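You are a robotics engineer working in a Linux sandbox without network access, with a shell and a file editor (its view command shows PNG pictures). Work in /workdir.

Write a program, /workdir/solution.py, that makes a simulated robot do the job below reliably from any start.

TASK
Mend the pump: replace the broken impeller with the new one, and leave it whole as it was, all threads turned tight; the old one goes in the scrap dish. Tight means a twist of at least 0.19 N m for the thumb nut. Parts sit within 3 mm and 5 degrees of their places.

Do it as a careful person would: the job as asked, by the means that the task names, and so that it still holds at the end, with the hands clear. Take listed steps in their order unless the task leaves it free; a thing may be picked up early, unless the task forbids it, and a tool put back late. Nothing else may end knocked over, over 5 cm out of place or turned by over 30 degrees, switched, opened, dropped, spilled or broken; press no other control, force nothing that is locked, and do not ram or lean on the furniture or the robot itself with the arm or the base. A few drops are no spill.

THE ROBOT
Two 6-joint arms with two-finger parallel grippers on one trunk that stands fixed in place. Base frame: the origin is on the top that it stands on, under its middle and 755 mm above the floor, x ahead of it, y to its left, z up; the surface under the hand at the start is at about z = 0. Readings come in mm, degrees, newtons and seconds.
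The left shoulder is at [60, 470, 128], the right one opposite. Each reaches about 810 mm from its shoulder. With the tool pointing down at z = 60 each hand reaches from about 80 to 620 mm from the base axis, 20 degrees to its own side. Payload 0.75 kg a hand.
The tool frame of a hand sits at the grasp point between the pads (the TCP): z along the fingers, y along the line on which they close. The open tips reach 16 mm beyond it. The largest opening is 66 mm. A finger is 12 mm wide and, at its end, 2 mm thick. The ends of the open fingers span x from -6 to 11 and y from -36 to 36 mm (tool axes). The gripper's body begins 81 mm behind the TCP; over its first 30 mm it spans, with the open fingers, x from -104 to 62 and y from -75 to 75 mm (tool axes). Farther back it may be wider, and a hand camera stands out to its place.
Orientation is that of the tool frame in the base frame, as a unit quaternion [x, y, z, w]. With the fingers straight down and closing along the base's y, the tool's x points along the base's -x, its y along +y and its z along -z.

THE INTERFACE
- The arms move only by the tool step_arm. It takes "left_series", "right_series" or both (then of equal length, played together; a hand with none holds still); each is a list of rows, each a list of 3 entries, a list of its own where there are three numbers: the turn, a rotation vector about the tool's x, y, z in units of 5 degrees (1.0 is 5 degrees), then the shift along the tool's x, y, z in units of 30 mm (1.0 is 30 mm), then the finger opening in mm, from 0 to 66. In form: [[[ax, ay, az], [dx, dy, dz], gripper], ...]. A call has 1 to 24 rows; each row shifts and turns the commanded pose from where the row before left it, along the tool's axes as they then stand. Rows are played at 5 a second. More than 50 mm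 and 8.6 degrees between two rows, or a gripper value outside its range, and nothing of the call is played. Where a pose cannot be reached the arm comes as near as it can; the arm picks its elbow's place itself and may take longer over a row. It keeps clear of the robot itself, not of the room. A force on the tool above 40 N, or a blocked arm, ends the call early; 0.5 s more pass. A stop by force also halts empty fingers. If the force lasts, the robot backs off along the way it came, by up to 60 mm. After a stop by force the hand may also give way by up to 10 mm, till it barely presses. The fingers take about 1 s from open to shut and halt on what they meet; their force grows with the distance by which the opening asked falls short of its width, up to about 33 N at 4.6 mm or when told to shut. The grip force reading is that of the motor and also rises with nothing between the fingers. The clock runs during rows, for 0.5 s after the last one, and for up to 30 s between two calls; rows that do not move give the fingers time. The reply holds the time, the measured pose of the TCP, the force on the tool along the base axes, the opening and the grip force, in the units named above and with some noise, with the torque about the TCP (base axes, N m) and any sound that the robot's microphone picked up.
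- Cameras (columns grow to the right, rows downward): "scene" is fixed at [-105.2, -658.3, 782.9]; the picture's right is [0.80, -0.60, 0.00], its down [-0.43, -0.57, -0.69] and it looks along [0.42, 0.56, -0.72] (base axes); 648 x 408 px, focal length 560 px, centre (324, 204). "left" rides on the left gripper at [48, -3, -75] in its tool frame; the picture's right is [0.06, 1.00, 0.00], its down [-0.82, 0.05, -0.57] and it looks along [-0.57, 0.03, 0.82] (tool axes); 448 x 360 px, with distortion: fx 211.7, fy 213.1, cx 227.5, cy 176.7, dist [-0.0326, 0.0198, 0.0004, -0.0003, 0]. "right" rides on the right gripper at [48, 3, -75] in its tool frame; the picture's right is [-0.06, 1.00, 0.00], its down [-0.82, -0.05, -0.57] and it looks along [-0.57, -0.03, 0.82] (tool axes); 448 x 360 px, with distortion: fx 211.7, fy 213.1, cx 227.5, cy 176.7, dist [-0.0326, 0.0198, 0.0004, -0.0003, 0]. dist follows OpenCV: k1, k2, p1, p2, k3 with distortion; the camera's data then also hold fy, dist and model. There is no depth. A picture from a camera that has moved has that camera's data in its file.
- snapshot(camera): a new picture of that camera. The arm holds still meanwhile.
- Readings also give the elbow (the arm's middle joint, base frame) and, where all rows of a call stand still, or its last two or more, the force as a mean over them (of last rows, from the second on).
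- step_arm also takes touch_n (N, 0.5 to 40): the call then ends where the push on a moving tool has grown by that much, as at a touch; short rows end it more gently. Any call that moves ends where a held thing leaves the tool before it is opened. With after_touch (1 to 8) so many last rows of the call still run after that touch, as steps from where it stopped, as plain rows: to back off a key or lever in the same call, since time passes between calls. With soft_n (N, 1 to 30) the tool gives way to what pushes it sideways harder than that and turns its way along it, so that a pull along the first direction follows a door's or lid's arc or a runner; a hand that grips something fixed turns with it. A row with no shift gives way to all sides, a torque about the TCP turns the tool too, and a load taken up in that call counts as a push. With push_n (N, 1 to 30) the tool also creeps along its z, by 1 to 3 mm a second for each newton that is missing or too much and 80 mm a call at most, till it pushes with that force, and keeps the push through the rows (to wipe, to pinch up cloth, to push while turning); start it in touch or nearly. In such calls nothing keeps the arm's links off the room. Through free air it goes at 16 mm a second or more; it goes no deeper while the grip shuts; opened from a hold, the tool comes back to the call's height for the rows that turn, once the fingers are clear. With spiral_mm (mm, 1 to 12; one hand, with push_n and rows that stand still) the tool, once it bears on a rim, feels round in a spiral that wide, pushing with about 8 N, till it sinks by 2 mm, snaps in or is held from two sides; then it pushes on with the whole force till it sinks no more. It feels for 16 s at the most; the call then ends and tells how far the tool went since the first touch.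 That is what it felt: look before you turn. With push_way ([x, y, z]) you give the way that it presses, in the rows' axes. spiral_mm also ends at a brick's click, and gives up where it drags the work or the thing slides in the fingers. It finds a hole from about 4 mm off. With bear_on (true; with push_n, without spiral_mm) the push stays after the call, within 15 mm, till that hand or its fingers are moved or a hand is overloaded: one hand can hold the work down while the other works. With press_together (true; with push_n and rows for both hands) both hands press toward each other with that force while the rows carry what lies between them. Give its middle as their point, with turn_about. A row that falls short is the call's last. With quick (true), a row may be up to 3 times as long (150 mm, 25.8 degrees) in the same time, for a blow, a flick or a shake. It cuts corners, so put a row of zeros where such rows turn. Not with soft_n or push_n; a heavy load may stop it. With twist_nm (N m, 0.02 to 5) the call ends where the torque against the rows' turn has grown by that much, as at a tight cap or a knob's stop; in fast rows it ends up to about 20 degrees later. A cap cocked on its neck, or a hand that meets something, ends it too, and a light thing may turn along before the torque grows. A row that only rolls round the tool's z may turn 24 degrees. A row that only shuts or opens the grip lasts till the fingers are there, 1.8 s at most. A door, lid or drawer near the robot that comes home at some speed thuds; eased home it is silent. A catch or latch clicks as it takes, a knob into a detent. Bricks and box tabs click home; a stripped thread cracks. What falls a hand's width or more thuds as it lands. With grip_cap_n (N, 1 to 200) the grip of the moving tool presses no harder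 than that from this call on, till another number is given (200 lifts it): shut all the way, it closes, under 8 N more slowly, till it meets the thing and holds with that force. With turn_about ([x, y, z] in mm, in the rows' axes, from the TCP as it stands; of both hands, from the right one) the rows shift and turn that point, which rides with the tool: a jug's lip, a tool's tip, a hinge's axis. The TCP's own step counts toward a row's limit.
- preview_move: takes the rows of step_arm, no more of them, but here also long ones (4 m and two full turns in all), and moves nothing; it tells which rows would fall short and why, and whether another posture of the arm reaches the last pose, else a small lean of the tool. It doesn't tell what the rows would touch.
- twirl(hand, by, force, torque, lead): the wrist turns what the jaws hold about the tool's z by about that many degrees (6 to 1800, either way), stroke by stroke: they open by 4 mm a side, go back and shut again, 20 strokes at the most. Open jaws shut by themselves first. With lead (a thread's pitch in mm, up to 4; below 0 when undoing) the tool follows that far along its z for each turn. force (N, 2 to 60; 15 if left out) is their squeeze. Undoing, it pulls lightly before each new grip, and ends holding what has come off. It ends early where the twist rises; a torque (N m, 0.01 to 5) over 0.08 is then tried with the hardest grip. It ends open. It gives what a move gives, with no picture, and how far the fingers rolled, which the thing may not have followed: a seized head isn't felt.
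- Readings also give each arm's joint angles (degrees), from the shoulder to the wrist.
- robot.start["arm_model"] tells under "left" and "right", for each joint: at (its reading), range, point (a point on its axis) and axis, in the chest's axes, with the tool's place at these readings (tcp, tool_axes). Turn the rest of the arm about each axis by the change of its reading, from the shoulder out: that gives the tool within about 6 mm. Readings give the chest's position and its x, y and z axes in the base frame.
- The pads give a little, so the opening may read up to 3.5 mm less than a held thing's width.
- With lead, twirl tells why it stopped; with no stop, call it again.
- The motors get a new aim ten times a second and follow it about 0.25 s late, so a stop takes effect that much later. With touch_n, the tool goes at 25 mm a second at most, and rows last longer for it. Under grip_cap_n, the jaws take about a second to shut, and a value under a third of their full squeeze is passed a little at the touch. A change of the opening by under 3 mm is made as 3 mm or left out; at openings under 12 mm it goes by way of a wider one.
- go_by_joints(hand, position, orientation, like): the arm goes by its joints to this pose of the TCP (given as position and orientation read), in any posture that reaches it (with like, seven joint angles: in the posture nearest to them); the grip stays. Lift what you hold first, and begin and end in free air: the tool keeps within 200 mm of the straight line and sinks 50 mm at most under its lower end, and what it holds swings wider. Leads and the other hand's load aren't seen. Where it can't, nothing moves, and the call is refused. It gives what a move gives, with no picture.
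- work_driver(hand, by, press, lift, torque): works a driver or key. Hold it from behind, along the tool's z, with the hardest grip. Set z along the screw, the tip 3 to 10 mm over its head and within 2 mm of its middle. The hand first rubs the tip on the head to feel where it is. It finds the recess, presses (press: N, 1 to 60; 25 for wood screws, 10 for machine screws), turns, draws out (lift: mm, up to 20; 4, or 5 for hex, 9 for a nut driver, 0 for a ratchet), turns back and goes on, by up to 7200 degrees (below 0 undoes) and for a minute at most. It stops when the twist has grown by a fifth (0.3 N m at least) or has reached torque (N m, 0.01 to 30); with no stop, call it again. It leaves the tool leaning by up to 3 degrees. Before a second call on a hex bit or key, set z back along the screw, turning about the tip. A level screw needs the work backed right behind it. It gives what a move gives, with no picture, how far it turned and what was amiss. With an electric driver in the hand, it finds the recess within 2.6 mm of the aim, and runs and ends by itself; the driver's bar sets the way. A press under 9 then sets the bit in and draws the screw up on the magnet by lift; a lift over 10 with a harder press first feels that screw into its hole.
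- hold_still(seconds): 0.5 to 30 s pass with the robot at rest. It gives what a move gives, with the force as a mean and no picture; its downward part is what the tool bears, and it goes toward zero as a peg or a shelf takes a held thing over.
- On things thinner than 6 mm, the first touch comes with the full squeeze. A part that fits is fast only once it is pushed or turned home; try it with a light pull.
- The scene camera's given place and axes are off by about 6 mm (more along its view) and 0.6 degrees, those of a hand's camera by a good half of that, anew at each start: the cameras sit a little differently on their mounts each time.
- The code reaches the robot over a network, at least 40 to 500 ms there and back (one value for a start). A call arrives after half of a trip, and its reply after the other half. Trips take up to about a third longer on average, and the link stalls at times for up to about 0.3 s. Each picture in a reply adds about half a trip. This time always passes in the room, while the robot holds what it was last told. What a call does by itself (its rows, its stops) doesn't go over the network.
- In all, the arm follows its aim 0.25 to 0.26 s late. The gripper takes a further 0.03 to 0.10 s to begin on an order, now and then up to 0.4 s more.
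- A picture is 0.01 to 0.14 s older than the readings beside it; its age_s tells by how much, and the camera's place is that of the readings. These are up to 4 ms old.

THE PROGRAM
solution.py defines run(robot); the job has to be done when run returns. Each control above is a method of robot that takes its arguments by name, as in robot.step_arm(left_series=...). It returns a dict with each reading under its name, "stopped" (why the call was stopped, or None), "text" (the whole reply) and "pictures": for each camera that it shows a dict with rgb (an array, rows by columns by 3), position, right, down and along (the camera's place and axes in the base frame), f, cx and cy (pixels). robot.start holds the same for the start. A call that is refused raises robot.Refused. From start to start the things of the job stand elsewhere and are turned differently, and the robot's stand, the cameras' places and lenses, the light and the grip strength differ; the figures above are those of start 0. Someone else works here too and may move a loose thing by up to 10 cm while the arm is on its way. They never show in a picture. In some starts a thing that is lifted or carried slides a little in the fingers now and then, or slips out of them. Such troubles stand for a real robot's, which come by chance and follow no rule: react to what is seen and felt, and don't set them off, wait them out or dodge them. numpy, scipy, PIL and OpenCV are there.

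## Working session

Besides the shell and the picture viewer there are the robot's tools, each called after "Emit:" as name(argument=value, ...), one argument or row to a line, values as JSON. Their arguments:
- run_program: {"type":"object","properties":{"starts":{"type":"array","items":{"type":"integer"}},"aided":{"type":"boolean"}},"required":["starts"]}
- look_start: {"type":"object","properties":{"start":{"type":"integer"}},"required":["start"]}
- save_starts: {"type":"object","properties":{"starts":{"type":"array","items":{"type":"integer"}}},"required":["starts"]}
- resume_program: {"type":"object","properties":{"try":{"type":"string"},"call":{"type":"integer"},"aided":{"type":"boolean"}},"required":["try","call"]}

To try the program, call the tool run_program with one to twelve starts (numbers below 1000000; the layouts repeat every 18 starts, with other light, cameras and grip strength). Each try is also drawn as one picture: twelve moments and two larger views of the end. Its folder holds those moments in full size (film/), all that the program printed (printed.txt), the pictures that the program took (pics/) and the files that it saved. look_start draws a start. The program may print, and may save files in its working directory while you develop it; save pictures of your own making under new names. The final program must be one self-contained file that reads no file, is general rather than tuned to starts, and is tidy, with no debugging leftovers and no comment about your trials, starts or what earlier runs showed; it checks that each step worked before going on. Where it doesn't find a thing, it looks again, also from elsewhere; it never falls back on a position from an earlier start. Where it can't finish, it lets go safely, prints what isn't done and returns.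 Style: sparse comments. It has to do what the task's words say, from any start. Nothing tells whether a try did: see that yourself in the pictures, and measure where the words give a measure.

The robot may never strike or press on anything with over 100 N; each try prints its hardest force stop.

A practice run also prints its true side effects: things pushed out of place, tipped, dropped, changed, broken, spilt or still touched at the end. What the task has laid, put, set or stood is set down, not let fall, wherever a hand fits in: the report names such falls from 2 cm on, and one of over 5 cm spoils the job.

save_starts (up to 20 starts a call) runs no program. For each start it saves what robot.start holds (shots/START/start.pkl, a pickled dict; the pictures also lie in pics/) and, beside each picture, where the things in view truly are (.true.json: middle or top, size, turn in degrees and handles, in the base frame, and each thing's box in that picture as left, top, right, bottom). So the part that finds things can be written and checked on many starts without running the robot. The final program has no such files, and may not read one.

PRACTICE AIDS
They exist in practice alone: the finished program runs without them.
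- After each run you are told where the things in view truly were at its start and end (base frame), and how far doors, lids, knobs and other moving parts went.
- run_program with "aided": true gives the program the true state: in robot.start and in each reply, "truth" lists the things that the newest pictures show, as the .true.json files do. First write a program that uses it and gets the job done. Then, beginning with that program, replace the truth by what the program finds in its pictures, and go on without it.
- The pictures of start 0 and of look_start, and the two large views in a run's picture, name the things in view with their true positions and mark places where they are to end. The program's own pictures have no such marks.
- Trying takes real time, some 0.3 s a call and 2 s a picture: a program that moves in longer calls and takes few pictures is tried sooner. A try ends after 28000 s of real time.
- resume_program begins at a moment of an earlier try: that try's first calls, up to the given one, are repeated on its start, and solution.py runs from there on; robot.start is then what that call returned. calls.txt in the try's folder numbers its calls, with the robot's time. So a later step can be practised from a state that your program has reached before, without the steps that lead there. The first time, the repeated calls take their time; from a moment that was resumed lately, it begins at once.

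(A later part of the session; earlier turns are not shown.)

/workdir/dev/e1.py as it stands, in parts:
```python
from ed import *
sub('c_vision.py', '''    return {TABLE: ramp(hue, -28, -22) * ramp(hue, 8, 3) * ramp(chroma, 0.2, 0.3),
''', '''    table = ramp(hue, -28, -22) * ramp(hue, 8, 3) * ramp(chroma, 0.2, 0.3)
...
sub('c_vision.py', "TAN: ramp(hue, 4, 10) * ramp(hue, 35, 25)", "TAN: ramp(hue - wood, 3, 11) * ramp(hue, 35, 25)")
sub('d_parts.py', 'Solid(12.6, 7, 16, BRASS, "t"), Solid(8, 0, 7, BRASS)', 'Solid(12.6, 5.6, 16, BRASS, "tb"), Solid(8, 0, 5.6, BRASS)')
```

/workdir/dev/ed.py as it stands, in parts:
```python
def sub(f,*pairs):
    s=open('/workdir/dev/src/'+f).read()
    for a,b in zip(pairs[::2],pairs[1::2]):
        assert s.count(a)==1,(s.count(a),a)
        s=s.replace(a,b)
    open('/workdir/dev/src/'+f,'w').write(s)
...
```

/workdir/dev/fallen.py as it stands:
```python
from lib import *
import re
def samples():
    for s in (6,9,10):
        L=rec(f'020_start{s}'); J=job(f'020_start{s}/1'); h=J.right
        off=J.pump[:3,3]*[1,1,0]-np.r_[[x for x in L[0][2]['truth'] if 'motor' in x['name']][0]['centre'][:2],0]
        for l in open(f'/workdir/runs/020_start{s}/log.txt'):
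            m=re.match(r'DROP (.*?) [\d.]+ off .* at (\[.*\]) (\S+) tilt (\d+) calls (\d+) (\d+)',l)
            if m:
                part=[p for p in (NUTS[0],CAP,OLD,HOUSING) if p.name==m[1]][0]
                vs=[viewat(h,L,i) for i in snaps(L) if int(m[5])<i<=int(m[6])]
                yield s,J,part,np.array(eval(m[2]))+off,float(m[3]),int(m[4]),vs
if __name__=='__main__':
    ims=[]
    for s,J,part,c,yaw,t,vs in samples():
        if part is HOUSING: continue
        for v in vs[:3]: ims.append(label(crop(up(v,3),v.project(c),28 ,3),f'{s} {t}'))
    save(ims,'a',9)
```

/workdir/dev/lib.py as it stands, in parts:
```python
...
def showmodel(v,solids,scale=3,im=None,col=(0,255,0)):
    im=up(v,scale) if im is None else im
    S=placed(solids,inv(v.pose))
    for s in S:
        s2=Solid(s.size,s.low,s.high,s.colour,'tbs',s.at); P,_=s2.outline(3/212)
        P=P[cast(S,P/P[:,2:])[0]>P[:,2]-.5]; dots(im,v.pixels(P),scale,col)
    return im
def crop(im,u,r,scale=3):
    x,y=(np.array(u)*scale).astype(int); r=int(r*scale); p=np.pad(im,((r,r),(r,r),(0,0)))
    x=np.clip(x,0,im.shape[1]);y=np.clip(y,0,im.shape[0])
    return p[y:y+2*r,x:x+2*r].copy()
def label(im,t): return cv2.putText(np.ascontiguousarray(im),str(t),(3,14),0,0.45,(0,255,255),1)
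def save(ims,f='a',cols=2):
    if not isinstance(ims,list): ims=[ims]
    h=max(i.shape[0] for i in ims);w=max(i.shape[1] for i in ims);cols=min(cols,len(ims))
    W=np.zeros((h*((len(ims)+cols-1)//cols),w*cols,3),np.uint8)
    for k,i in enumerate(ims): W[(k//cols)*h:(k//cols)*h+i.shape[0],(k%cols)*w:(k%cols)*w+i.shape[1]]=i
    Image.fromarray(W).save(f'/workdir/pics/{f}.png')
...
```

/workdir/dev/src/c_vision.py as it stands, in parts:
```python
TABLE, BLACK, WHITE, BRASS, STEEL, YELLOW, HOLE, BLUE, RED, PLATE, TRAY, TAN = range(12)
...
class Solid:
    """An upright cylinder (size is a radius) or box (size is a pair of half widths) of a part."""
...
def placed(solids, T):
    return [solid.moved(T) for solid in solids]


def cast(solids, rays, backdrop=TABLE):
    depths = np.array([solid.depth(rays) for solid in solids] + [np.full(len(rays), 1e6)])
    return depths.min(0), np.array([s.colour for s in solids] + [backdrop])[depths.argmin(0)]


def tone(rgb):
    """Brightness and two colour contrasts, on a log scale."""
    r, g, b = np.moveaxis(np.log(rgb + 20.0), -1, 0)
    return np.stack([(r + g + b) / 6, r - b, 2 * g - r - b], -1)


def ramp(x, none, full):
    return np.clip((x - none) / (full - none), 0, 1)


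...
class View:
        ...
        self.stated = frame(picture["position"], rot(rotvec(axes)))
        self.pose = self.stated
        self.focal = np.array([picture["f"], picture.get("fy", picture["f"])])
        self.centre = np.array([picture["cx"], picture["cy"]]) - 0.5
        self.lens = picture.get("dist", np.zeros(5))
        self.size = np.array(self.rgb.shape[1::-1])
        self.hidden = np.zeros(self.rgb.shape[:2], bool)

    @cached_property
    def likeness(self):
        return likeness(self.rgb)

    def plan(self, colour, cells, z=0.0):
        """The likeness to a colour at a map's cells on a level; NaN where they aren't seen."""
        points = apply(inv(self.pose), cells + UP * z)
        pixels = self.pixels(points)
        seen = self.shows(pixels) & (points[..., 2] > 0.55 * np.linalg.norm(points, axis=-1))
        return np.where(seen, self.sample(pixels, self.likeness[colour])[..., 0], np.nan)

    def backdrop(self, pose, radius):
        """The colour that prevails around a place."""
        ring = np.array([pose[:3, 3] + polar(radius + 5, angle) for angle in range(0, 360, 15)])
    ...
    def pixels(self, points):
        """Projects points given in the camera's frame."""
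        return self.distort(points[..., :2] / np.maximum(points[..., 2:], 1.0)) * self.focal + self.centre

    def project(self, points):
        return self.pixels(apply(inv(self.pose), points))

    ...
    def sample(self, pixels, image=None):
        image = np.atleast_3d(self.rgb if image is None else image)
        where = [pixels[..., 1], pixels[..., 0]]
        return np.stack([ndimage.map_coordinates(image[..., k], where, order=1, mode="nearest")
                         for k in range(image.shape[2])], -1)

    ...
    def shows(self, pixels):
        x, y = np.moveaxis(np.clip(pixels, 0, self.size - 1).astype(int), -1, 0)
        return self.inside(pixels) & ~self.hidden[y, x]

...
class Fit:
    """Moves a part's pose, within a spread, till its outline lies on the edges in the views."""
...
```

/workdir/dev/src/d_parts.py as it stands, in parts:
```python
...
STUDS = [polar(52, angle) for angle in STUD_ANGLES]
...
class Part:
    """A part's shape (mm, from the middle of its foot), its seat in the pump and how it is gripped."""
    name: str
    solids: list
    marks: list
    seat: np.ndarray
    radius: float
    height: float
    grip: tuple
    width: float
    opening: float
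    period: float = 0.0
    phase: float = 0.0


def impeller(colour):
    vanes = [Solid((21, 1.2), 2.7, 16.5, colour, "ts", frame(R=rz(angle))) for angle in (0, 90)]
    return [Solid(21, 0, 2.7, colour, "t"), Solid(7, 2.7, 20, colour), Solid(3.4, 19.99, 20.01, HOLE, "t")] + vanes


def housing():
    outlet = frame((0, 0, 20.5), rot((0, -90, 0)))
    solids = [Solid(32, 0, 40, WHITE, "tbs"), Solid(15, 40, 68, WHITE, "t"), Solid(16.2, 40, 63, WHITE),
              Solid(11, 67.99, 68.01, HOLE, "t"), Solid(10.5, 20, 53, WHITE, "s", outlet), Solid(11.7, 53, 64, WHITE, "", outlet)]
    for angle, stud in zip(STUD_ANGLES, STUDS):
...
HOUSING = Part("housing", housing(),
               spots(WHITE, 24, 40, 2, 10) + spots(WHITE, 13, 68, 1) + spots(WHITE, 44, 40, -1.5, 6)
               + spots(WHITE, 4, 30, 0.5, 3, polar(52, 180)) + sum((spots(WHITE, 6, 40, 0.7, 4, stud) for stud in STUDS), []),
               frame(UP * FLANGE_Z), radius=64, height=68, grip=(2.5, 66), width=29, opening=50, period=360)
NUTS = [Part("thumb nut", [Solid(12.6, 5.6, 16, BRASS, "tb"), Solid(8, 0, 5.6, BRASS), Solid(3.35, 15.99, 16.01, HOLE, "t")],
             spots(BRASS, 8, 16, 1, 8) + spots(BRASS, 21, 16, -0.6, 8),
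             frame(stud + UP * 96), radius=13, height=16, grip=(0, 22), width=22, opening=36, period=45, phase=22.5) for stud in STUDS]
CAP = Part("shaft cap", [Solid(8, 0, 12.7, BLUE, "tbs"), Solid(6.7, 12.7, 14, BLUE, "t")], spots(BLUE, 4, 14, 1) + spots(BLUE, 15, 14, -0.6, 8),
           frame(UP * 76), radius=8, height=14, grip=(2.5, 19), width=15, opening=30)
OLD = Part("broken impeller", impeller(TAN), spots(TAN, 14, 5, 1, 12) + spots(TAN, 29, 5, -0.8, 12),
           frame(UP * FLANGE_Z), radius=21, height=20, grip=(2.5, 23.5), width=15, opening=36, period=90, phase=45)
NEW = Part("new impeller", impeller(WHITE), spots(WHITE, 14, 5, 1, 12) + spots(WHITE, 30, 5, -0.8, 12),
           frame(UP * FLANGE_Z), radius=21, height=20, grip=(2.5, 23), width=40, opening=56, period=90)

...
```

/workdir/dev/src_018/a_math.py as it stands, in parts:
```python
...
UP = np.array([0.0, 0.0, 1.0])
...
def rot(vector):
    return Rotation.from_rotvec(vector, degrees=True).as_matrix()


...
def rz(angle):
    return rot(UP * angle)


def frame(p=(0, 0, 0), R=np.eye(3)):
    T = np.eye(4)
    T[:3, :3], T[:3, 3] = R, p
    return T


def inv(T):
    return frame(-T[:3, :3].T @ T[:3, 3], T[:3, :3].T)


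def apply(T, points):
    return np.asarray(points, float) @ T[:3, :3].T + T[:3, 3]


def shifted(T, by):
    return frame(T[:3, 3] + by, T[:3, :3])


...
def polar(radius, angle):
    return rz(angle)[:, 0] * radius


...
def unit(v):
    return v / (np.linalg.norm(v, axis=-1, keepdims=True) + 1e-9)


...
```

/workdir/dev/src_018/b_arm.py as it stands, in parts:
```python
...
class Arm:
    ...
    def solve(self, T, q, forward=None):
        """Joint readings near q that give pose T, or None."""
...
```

View /workdir/pics/a.png

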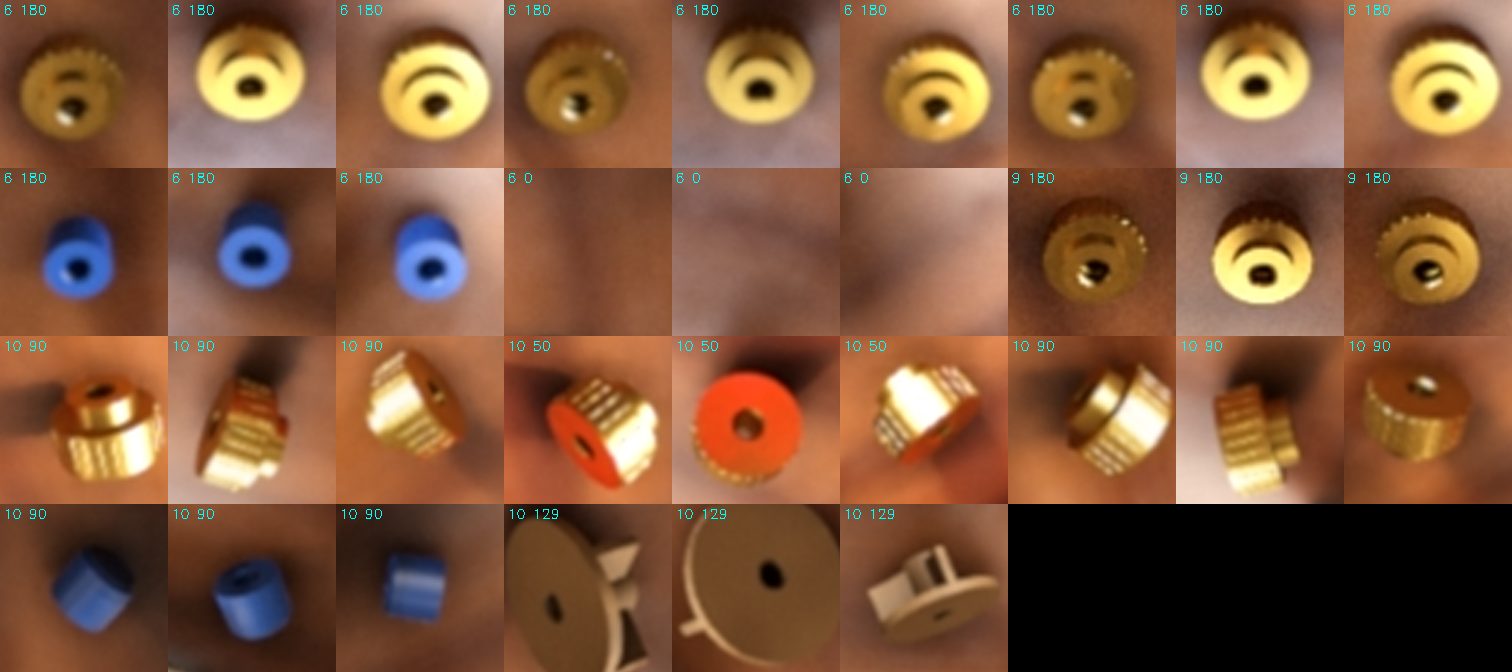

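```bash
cd /workdir/dev; cat > e3.py <<'E'
from ed import *
sub('d_parts.py','''    phase: float = 0.0
''','''    phase: float = 0.0
    waist: float = 0.0
    rests: tuple = (0,)

    def waist_height(self, slant):
        """How high the waist is when the part lies with its axis at this slant."""
        sin, cos = abs(np.sin(np.radians(slant))), np.cos(np.radians(slant))
        return max(s.size * sin + (self.waist - z) * cos for s in self.solids if s.round for z in (s.low, s.high))

    def resting(self, waist, yaw, slant):
        return frame(waist, rz(yaw) @ rot((0, slant, 0)) @ rz(45)) @ frame(-UP * self.waist)
''')
sub('d_parts.py','''Solid(8, 0, 5.6, BRASS), Solid(3.35, 15.99, 16.01, HOLE, "t")],''','''Solid(8, 0, 5.6, BRASS), Solid(3.35, -0.01, 16.01, HOLE, "tb")],''',
'''opening=36, period=45, phase=22.5) for stud in STUDS]''','''opening=36, period=45, phase=22.5,
             waist=10.8, rests=(0, 50, 90, 180)) for stud in STUDS]''',
'''Solid(6.7, 12.7, 14, BLUE, "t")], spots''','''Solid(6.7, 12.7, 14, BLUE, "t"), Solid(3.2, -0.01, 1, HOLE, "b")],
           spots''',
'''width=15, opening=30)''','''width=15, opening=30, waist=7, rests=(0, 90, 180))''',
'''opening=36, period=90, phase=45)''','''opening=36, period=90, phase=45,
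           waist=1.4, rests=(0, 120, 180))''',
'''opening=56, period=90)''','''opening=56, period=90,
           waist=1.4, rests=(0, 120, 180))''',
'''Solid(3.4, 19.99, 20.01, HOLE, "t")]''','''Solid(3.4, -0.01, 20.01, HOLE, "tb")]''')
open('src/d_parts.py','a').write('''

def silhouette_match(views, part, pose):
    """Shifts a pose till the part's silhouette lies on the patch of its colour; returns their overlap too."""
    span = np.linspace(-1, 1, 33) * (part.radius + 14)
    for _ in range(2):
        normal, pull, overlaps = np.zeros((3, 3)), np.zeros(3), []
        for view in views:
            middle = apply(inv(view.pose) @ pose, UP * part.height / 2)
            rays = (middle + np.stack(np.meshgrid(span, span, [0.0]), -1).reshape(-1, 3)) / middle[2]
            rays = rays[view.shows(view.pixels(rays))]
            model = cast(placed(part.solids, inv(view.pose) @ pose), rays)[0] < 1e5
            seen = view.sample(view.pixels(rays), view.patch(part.solids[0].colour, view.pixels(middle)))[:, 0]
            overlaps.append(np.minimum(model, seen).sum() / (np.maximum(model, seen).sum() + 1))
            if model.any() and seen.any():
                miss = view.pose[:3, :3] @ (seen @ rays / seen.sum() - rays[model].mean(0)) * middle[2]
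                along = view.pose[:3, :3] @ unit(middle)
                across = np.eye(3) - np.outer(along, along)
                normal, pull = normal + across, pull + across @ miss
        pose = shifted(pose, np.linalg.solve(normal + 0.01 * np.eye(3), pull))
    return float(np.mean(overlaps)), pose
''')
sub('c_vision.py','''    def plan(self, colour''','''    def patch(self, colour, pixel):
        """The likeness to a colour; brass also mirrors the table around the pixel, in a deeper shade."""
        if colour != BRASS:
            return self.likeness[colour]
        around = self.sample(pixel + np.array([polar(32, angle)[:2] for angle in range(0, 360, 10)]), self.warmth)
        return np.maximum(self.likeness[colour], ramp(self.warmth - np.percentile(around, 80), 0.08, 0.25))

    def plan(self, colour''','''    @cached_property
    def likeness(self):''','''    @cached_property
    def warmth(self):
        return ndimage.gaussian_filter(tone(self.rgb)[..., 1], 0.7)

    @cached_property
    def likeness(self):''')
E
python3 e3.py; cat > t37.py <<'E'
from fallen import *
import time
ims=[]
for s,J,part,c,yaw,t,vs in samples():
    if part is HOUSING or (s==6 and part is OLD): continue
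    vs=vs[:3]; t0=time.time(); p=c+[3,-3,0]; cache={}
    for v in vs:
        m=v.patch(part.solids[0].colour,v.project(c)); v.patch=(lambda m: lambda *a: m)(m)
    res=[]
    for r in part.rests:
        sc,P,y=max([(*silhouette_match(vs,part,part.resting(np.r_[p[:2],part.waist_height(r)],y,r)),y) for y in (range(0,360,15) if r%180 else [0])],key=lambda x:x[0])
        res.append((round(sc,2),r,y,round(apply(P,UP*part.waist)[2]-part.waist_height(r),1),P))
    b=max(res,key=lambda x:x[0])
    fits=[Fit(vs,part.solids,x[4],(3,3,3,.2,.2,4),reaches=(5,3,2,2)) for x in res if x[1]%180==0]
    print(s,part.name,t,[x[:4] for x in res],[(round(f.count),round(f.score,2),round(apply(f.pose,UP*part.height/2)[2],1)) for f in fits],round(time.time()-t0,1))
    for v in vs:
        ims.append(label(crop(showmodel(v,placed(part.solids,b[4]),3,cv2.resize((np.dstack([v.patch()]*3)*200).astype(np.uint8),None,fx=3,fy=3),(255,0,0)),v.project(c),28 ,3),f'{s} {t}'))
save(ims,'a',9)
E
python3 t37.py
```

```text
6 thumb nut 180 [(0.71, 0, 0, -10.5), (0.67, 50, 330, -11.3), (0.67, 90, 240, -11.1), (0.71, 180, 0, -3.2)] [(127, 0.65, 1.7), (135, 0.73, 7.3)] 0.3
6 thumb nut 180 [(0.82, 0, 0, -7.9), (0.78, 50, 180, -7.7), (0.76, 90, 120, -9.9), (0.82, 180, 0, -1.0)] [(135, 0.7, 2.0), (147, 0.8, 7.6)] 0.3
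6 thumb nut 180 [(0.71, 0, 0, -13.1), (0.69, 50, 180, -12.4), (0.69, 90, 195, -13.0), (0.72, 180, 0, -6.3)] [(131, 0.68, 0.9), (145, 0.79, 6.5)] 0.3
6 shaft cap 180 [(0.85, 0, 0, 1.0), (0.84, 90, 60, -0.6), (0.84, 180, 0, -0.4)] [(122, 0.98, 7.4), (122, 0.78, 6.1)] 0.2
9 thumb nut 180 [(0.85, 0, 0, -6.0), (0.8, 50, 195, -6.4), (0.77, 90, 135, -8.0), (0.85, 180, 0, 0.2)] [(133, 0.72, 3.9), (146, 0.81, 9.4)] 0.3
10 thumb nut 90 [(0.57, 0, 0, 0.3), (0.62, 50, 15, -0.9), (0.63, 90, 90, -1.9), (0.56, 180, 0, 5.9)] [(78, 0.39, 8.7), (75, 0.4, 14.1)] 0.3
10 thumb nut 50 [(0.46, 0, 0, 6.5), (0.5, 50, 195, 5.9), (0.48, 90, 195, 4.7), (0.45, 180, 0, 13.6)] [(44, 0.21, 15.9), (33, 0.17, 22.1)] 0.3
10 thumb nut 90 [(0.6, 0, 0, -2.1), (0.62, 50, 315, -3.8), (0.66, 90, 135, -4.7), (0.6, 180, 0, 3.4)] [(54, 0.27, 6.7), (59, 0.32, 12.8)] 0.2
10 shaft cap 90 [(0.57, 0, 0, 2.5), (0.6, 90, 135, 1.3), (0.57, 180, 0, 1.2)] [(74, 0.59, 7.7), (71, 0.47, 6.4)] 0.2
10 broken impeller 129 [(0.63, 0, 0, 17.9), (0.68, 120, 30, 2.6), (0.67, 180, 0, -0.2)] [(22, 0.1, 27.0), (30, 0.21, 7.7)] 0.2
```

View /workdir/pics/a.png

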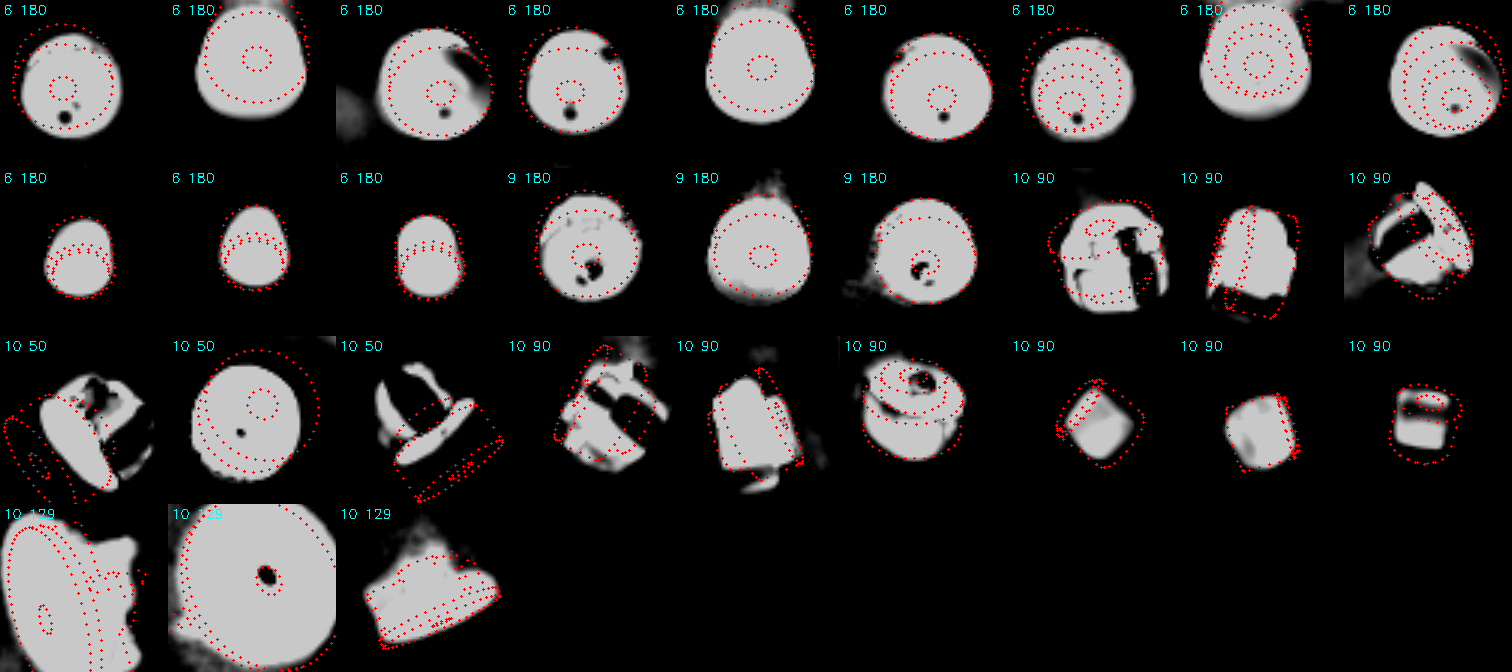

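```bash
cd /workdir/dev && wc -l src/*.py && cat mk.sh && cat src/a_math.py src/b_arm.py
```

```text
   77 src/a_math.py
  229 src/b_arm.py
  294 src/c_vision.py
  121 src/d_parts.py
  168 src/e_hand.py
  683 src/f_job.py
   23 src/g_run.py
 1595 total
#!/bin/bash
# mk.sh [upto] [run/checkpoint]
cd /workdir/dev; (cat src/[a-y]_*.py rec.py; echo "UPTO=${1:-99}; FROM='$2'"; cat ${MAIN:-main1.py}) > ../solution.py; python3 -m py_compile ../solution.py
from contextlib import suppress
from dataclasses import dataclass
from functools import cached_property, partial
from itertools import combinations

import cv2
import numpy as np
from scipy import ndimage
from scipy.optimize import least_squares
from scipy.spatial.transform import Rotation

UP = np.array([0.0, 0.0, 1.0])
DOWN = np.diag([-1.0, 1.0, -1.0])


def rot(vector):
    return Rotation.from_rotvec(vector, degrees=True).as_matrix()


def rotvec(R):
    return Rotation.from_matrix(R).as_rotvec(degrees=True)


def rz(angle):
    return rot(UP * angle)


def frame(p=(0, 0, 0), R=np.eye(3)):
    T = np.eye(4)
    T[:3, :3], T[:3, 3] = R, p
    return T


def inv(T):
    return frame(-T[:3, :3].T @ T[:3, 3], T[:3, :3].T)


def apply(T, points):
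    return np.asarray(points, float) @ T[:3, :3].T + T[:3, 3]


def shifted(T, by):
    return frame(T[:3, 3] + by, T[:3, :3])


def nudge(x):
    return frame(x[:3], rot(x[3:]))


def gap(A, B):
    """Shift (mm) and turn (degrees), along the outer axes, that lead from pose B to pose A."""
    return np.r_[A[:3, 3] - B[:3, 3], rotvec(A[:3, :3] @ B[:3, :3].T)]


def bearing(v):
    return np.degrees(np.arctan2(v[1], v[0]))


def polar(radius, angle):
    return rz(angle)[:, 0] * radius


def wrap(angle, period=360.0):
    return (angle + period / 2) % period - period / 2


def unit(v):
    return v / (np.linalg.norm(v, axis=-1, keepdims=True) + 1e-9)


def tilt(T):
    return np.degrees(np.arccos(np.clip(T[2, 2], -1, 1)))


def hand_pose(p, heading):
    """Fingers straight down; the camera looks toward the heading."""
    return frame(p, rz(heading) @ DOWN)
JOINTS = [0, 1, 3, 4, 5, 6]
SHOULDER = np.eye(6)[1]


class Trouble(Exception):
    pass


class Arm:
    """One arm: its calibrated kinematics, and moves that take up the joints' friction."""

    def __init__(self, robot, side):
        self.robot, self.side = robot, side
        model = robot.start["arm_model"][side]
        self.zero = np.array(model["at"])[JOINTS]
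        self.range = np.array(model["range"])[JOINTS]
        chest = frame(robot.start["chest position"], np.array(robot.start["chest axes"]).T)
        self.points = apply(chest, np.array(model["point"])[JOINTS])
        self.axes = unit(np.array(model["axis"])[JOINTS] @ chest[:3, :3].T)
        self.flange = chest @ frame(model["tcp"], rot(rotvec(np.array(model["tool_axes"]).T)))
        self.twists = np.zeros((6, 4, 4))
        for W, axis, point in zip(self.twists, self.axes, self.points):
            W[:3, :3], W[:3, 3] = np.cross(np.eye(3), axis), np.cross(point, axis)
        self.shoulder = self.points[1]
        self.errors, self.snapped = np.zeros(11), False
        self.read(robot.start)
        self.opening, self.aim, self.adrift = self.width, self.q + self.sag(self.q), True

    def links(self, q):
        a = np.radians(q - self.zero)[:, None, None]
        steps = np.eye(4) + np.sin(a) * self.twists + (1 - np.cos(a)) * self.twists @ self.twists
        for k in range(1, 6):
            steps[k] = steps[k - 1] @ steps[k]
        return steps

    def nominal(self, q):
        return self.links(q)[5] @ self.flange

    def jacobian(self, q):
        links = self.links(q)
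        axes = np.einsum("kij,kj->ki", links[:, :3, :3], self.axes)
        points = np.einsum("kij,kj->ki", links[:, :3, :3], self.points) + links[:, :3, 3]
        tcp = (links[5] @ self.flange)[:3, 3]
        return np.vstack([np.radians(np.cross(axes, tcp - points)).T, axes.T])

    def actual(self, q, errors=None):
        """The tool's true pose at joint readings q: joint offsets, base shift and droop."""
        e = self.errors if errors is None else errors
        offsets = e[:6].copy()
        offsets[1:3] += e[9:11] * (self.jacobian(q)[2, 1:3] / 6.0)
        return shifted(self.nominal(q + offsets), e[6:9])

    def solve(self, T, q, forward=None):
        """Joint readings near q that give pose T, or None."""
        forward, q = forward or self.actual, q.copy()
        for _ in range(40):
            miss = gap(T, forward(q))
            if np.abs(miss).max() < 0.005:
                return q
            J = self.jacobian(q)
            step = np.linalg.solve(J.T @ J + 1e-4 * np.eye(6), J.T @ miss)
            q += step * min(1.0, 20.0 / np.abs(step).max())
        return None

    def reach(self, q):
        return np.linalg.norm(apply(self.links(q)[3], self.points[4])[:2] - self.shoulder[:2])

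    def sag(self, q):
        """Degrees that the joints give under the arm's weight."""
        return np.array([0.0, self.reach(q) / 310 - 0.3, 0.46, 0.0, 0.0, 0.0])

    def slack(self, q):
        """Degrees that a joint's aim must lead it by to overcome its friction."""
        return np.array([0.16, self.reach(q) / 570 + 0.32, 0.47, 0.2, 0.24, 0.23])

    def command(self, aim):
        return self.nominal(aim - self.sag(aim))

    def swing(self, point):
        return bearing(point[:2] - self.shoulder[:2])

    def joints_for(self, T):
        side, swing = 1 if self.side == "right" else -1, self.swing(T[:3, 3])
        roll = wrap(swing - bearing(T[:2, 1]) + 90)
        q = self.solve(T, np.array([side * swing, 20.0, 75.0, 0.0, 85.0, side * roll]))
        if q is None:
            return None
        q[5] = wrap(q[5])
        inside = np.all(q > self.range[:, 0] + 2) and np.all(q < self.range[:, 1] - 2)
        return q if inside and q[2] > 17 else None

    def read(self, reply):
        value = lambda name: np.array(reply[f"{self.side}_{name}"], float)
        pose = frame(value("position"), Rotation.from_quat(value("orientation")).as_matrix())
        rough = value("joint angles")[JOINTS]
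        exact = self.solve(pose, rough, self.nominal)
        self.q = rough if exact is None else exact
        self.force, self.torque = value("contact_force"), value("ft_torque")
        self.width, self.squeeze = float(value("grip_width")), float(value("gripper_force"))
        self.snapped |= "snap" in reply["text"].partition("heard:")[2]
        self.reply = reply

    @property
    def pose(self):
        return self.actual(self.q)

    @property
    def position(self):
        return self.pose[:3, 3]

    @property
    def twist(self):
        return -self.torque @ self.nominal(self.q)[:3, 2]

    @property
    def heading(self):
        return bearing(-self.pose[:2, 0])

    def play(self, aims, **options):
        """Plays joint aims as rows; returns why the call stopped, if it did."""
        rows = []
        for start, goal in zip([self.aim] + aims, aims):
            step = gap(self.command(goal), self.command(start))
            n = int(max(np.linalg.norm(step[:3]) / 45, np.linalg.norm(step[3:]) / 8.2)) + 1
            poses = [self.command(q) for q in np.linspace(start, goal, n + 1)]
            for before, after in zip(poses, poses[1:]):
                step = gap(inv(before) @ after, np.eye(4))
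                rows.append([(step[3:] / 5).round(6).tolist(), (step[:3] / 30).round(6).tolist(), float(self.opening)])
        return self.send(rows, aims[-1], **options)

    def send(self, rows, aim, **options):
        for first in range(0, len(rows), 24):
            self.read(self.robot.step_arm(**{f"{self.side}_series": rows[first:first + 24]}, **options))
            if self.reply["stopped"]:
                self.aim, self.adrift = self.q, True
                note(self, "STOP", self.reply["stopped"][:90])  #D
                return self.reply["stopped"]
        self.aim = aim
        return None

    def path(self, T, pace, turn, over):
        """Joint angles along the line to pose T, raised to the heights that over gives."""
        goal, start = self.joints_for(T), self.position
        if goal is None:
            raise Trouble("a place is out of reach")
        swing = np.abs(goal - self.q)[3:].max()
        n = int(np.ceil(max(np.linalg.norm(T[:3, 3] - start) / pace, swing / turn, 1)))
        line, rough = np.linspace(start, T[:3, 3], n + 1), np.linspace(self.q, goal, n + 1)
        if over:
            line[:, 2] = over(line)
        steps = [self.solve(frame(p, self.actual(q)[:3, :3]), q) for p, q in zip(line, rough)]
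        steps = [q if exact is None else exact for exact, q in zip(steps, rough)]
        rise = [steps[0]] * 3 if line[0, 2] > start[2] + 3 else []
        drop = [steps[-1], goal] if line[-1, 2] > T[2, 3] + 0.1 else []
        return rise + steps[1:] + drop

    def move(self, T, pace=25.0, turn=7.5, rest=1, over=None):
        steps = self.path(T, pace, turn, over)
        way, aims = np.zeros(6), []
        for before, q in zip([self.q] + steps, steps):
            way = np.clip(way + (q - before) / 0.15, -1, 1)
            aims.append(q + way * self.slack(q))
        return self.play(aims + aims[-1:] * rest)

    def rise(self, by, pace=10.0):
        return self.move(shifted(self.pose, UP * by), pace)

    def grip(self, opening):
        self.opening = opening
        self.play([self.aim])

    def relax(self):
        self.play([self.q])

    def push(self, force, **options):
        if not self.play([self.aim] * 6, push_n=force, **options):
            self.aim, self.adrift = self.nodded(self.q + SHOULDER * self.slack(self.q), force / 2), True

    def settle(self, T, within=0.7, height=1.5, tries=8):
        """Nudges the joints that stick short of pose T, the stiff ones only where it must."""
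        scale, extra = np.array([within, within, height, 1.0, 1.0, 1.0]), np.zeros(6)
        for k in range(tries):
            miss = gap(T, self.pose) / scale
            if max(np.hypot(*miss[:2]), *np.abs(miss[2:])) < 1:
                break
            stiff = 0.5 if np.abs(miss[2:5]).max() > 1 else 30.0
            cost = np.diag([3.0, stiff, stiff, 0.7, 0.7, 0.3])
            step = np.linalg.lstsq(np.vstack([self.jacobian(self.q) / scale[:, None], cost]), np.r_[miss, np.zeros(6)])[0]
            way, before = np.clip(step / 0.08, -1, 1), self.q
            extra *= extra * way > 0
            self.play([self.q + 1.1 * step + way * (self.slack(self.q) - 0.09) + extra] * 2)
            stuck = way * (self.q - before) < 0.4 * np.abs(step)
            extra = np.clip(extra + stuck * way * (0.04 + 0.15 * self.slack(self.q)), -0.6, 0.6)
        self.tally = getattr(self, "tally", []) + [k]  #D
        if k > 5: note(self, "settled", k, gap(T, self.pose))  #D

    def nodded(self, q, down):
        """The joints with the shoulder alone turned so that the tool sinks this far."""
        return q - SHOULDER * down / self.jacobian(q)[2, 1]

    def dip(self, z):
        """Lowers the tool to this height by the shoulder alone, which keeps it from straying sideways."""
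        start, down = self.q + SHOULDER * self.slack(self.q), self.position[2] - z
        self.play([self.nodded(start, part) for part in np.linspace(0, down, max(int(down / 1.5), 0) + 2)] + [self.nodded(start, down)])

    def sink(self, T):
        """Lowers the tool to pose T and on till it stalls; returns how high above T that is."""
        if self.position[2] > T[2, 3] + 8:
            self.move(shifted(T, UP * 4), pace=5)
        for depth in (0, 3, 6, 9):
            before = self.position[2]
            self.move(shifted(T, -UP * depth), pace=2)
            if before - self.position[2] < 1.8 and self.position[2] > T[2, 3] - depth + 2:
                break
        note(self, "sunk", depth, gap(self.pose, T))  #D
        return self.position[2] - T[2, 3]

    def roll(self, angle, step=23.5, **options):
        """Turns the last joint alone, to this reading."""
        n = int(abs(angle - self.aim[5]) / step) + 1
        rows = [[[0, 0, float(angle - self.aim[5]) / n / 5], [0, 0, 0], float(self.opening)]] * n
        return self.send(rows, np.r_[self.aim[:5], angle], **options)

    def reset(self):
        """In free air, commands the present pose outright, so that the command is known again."""
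        aim, T = self.q, self.command(self.q)
        self.read(self.robot.go_by_joints(hand=self.side, position=T[:3, 3].tolist(), like=list(self.reply[f"{self.side}_joint angles"]),
                                          orientation=Rotation.from_matrix(T[:3, :3]).as_quat().tolist()))
        self.aim, self.adrift = aim, False
```

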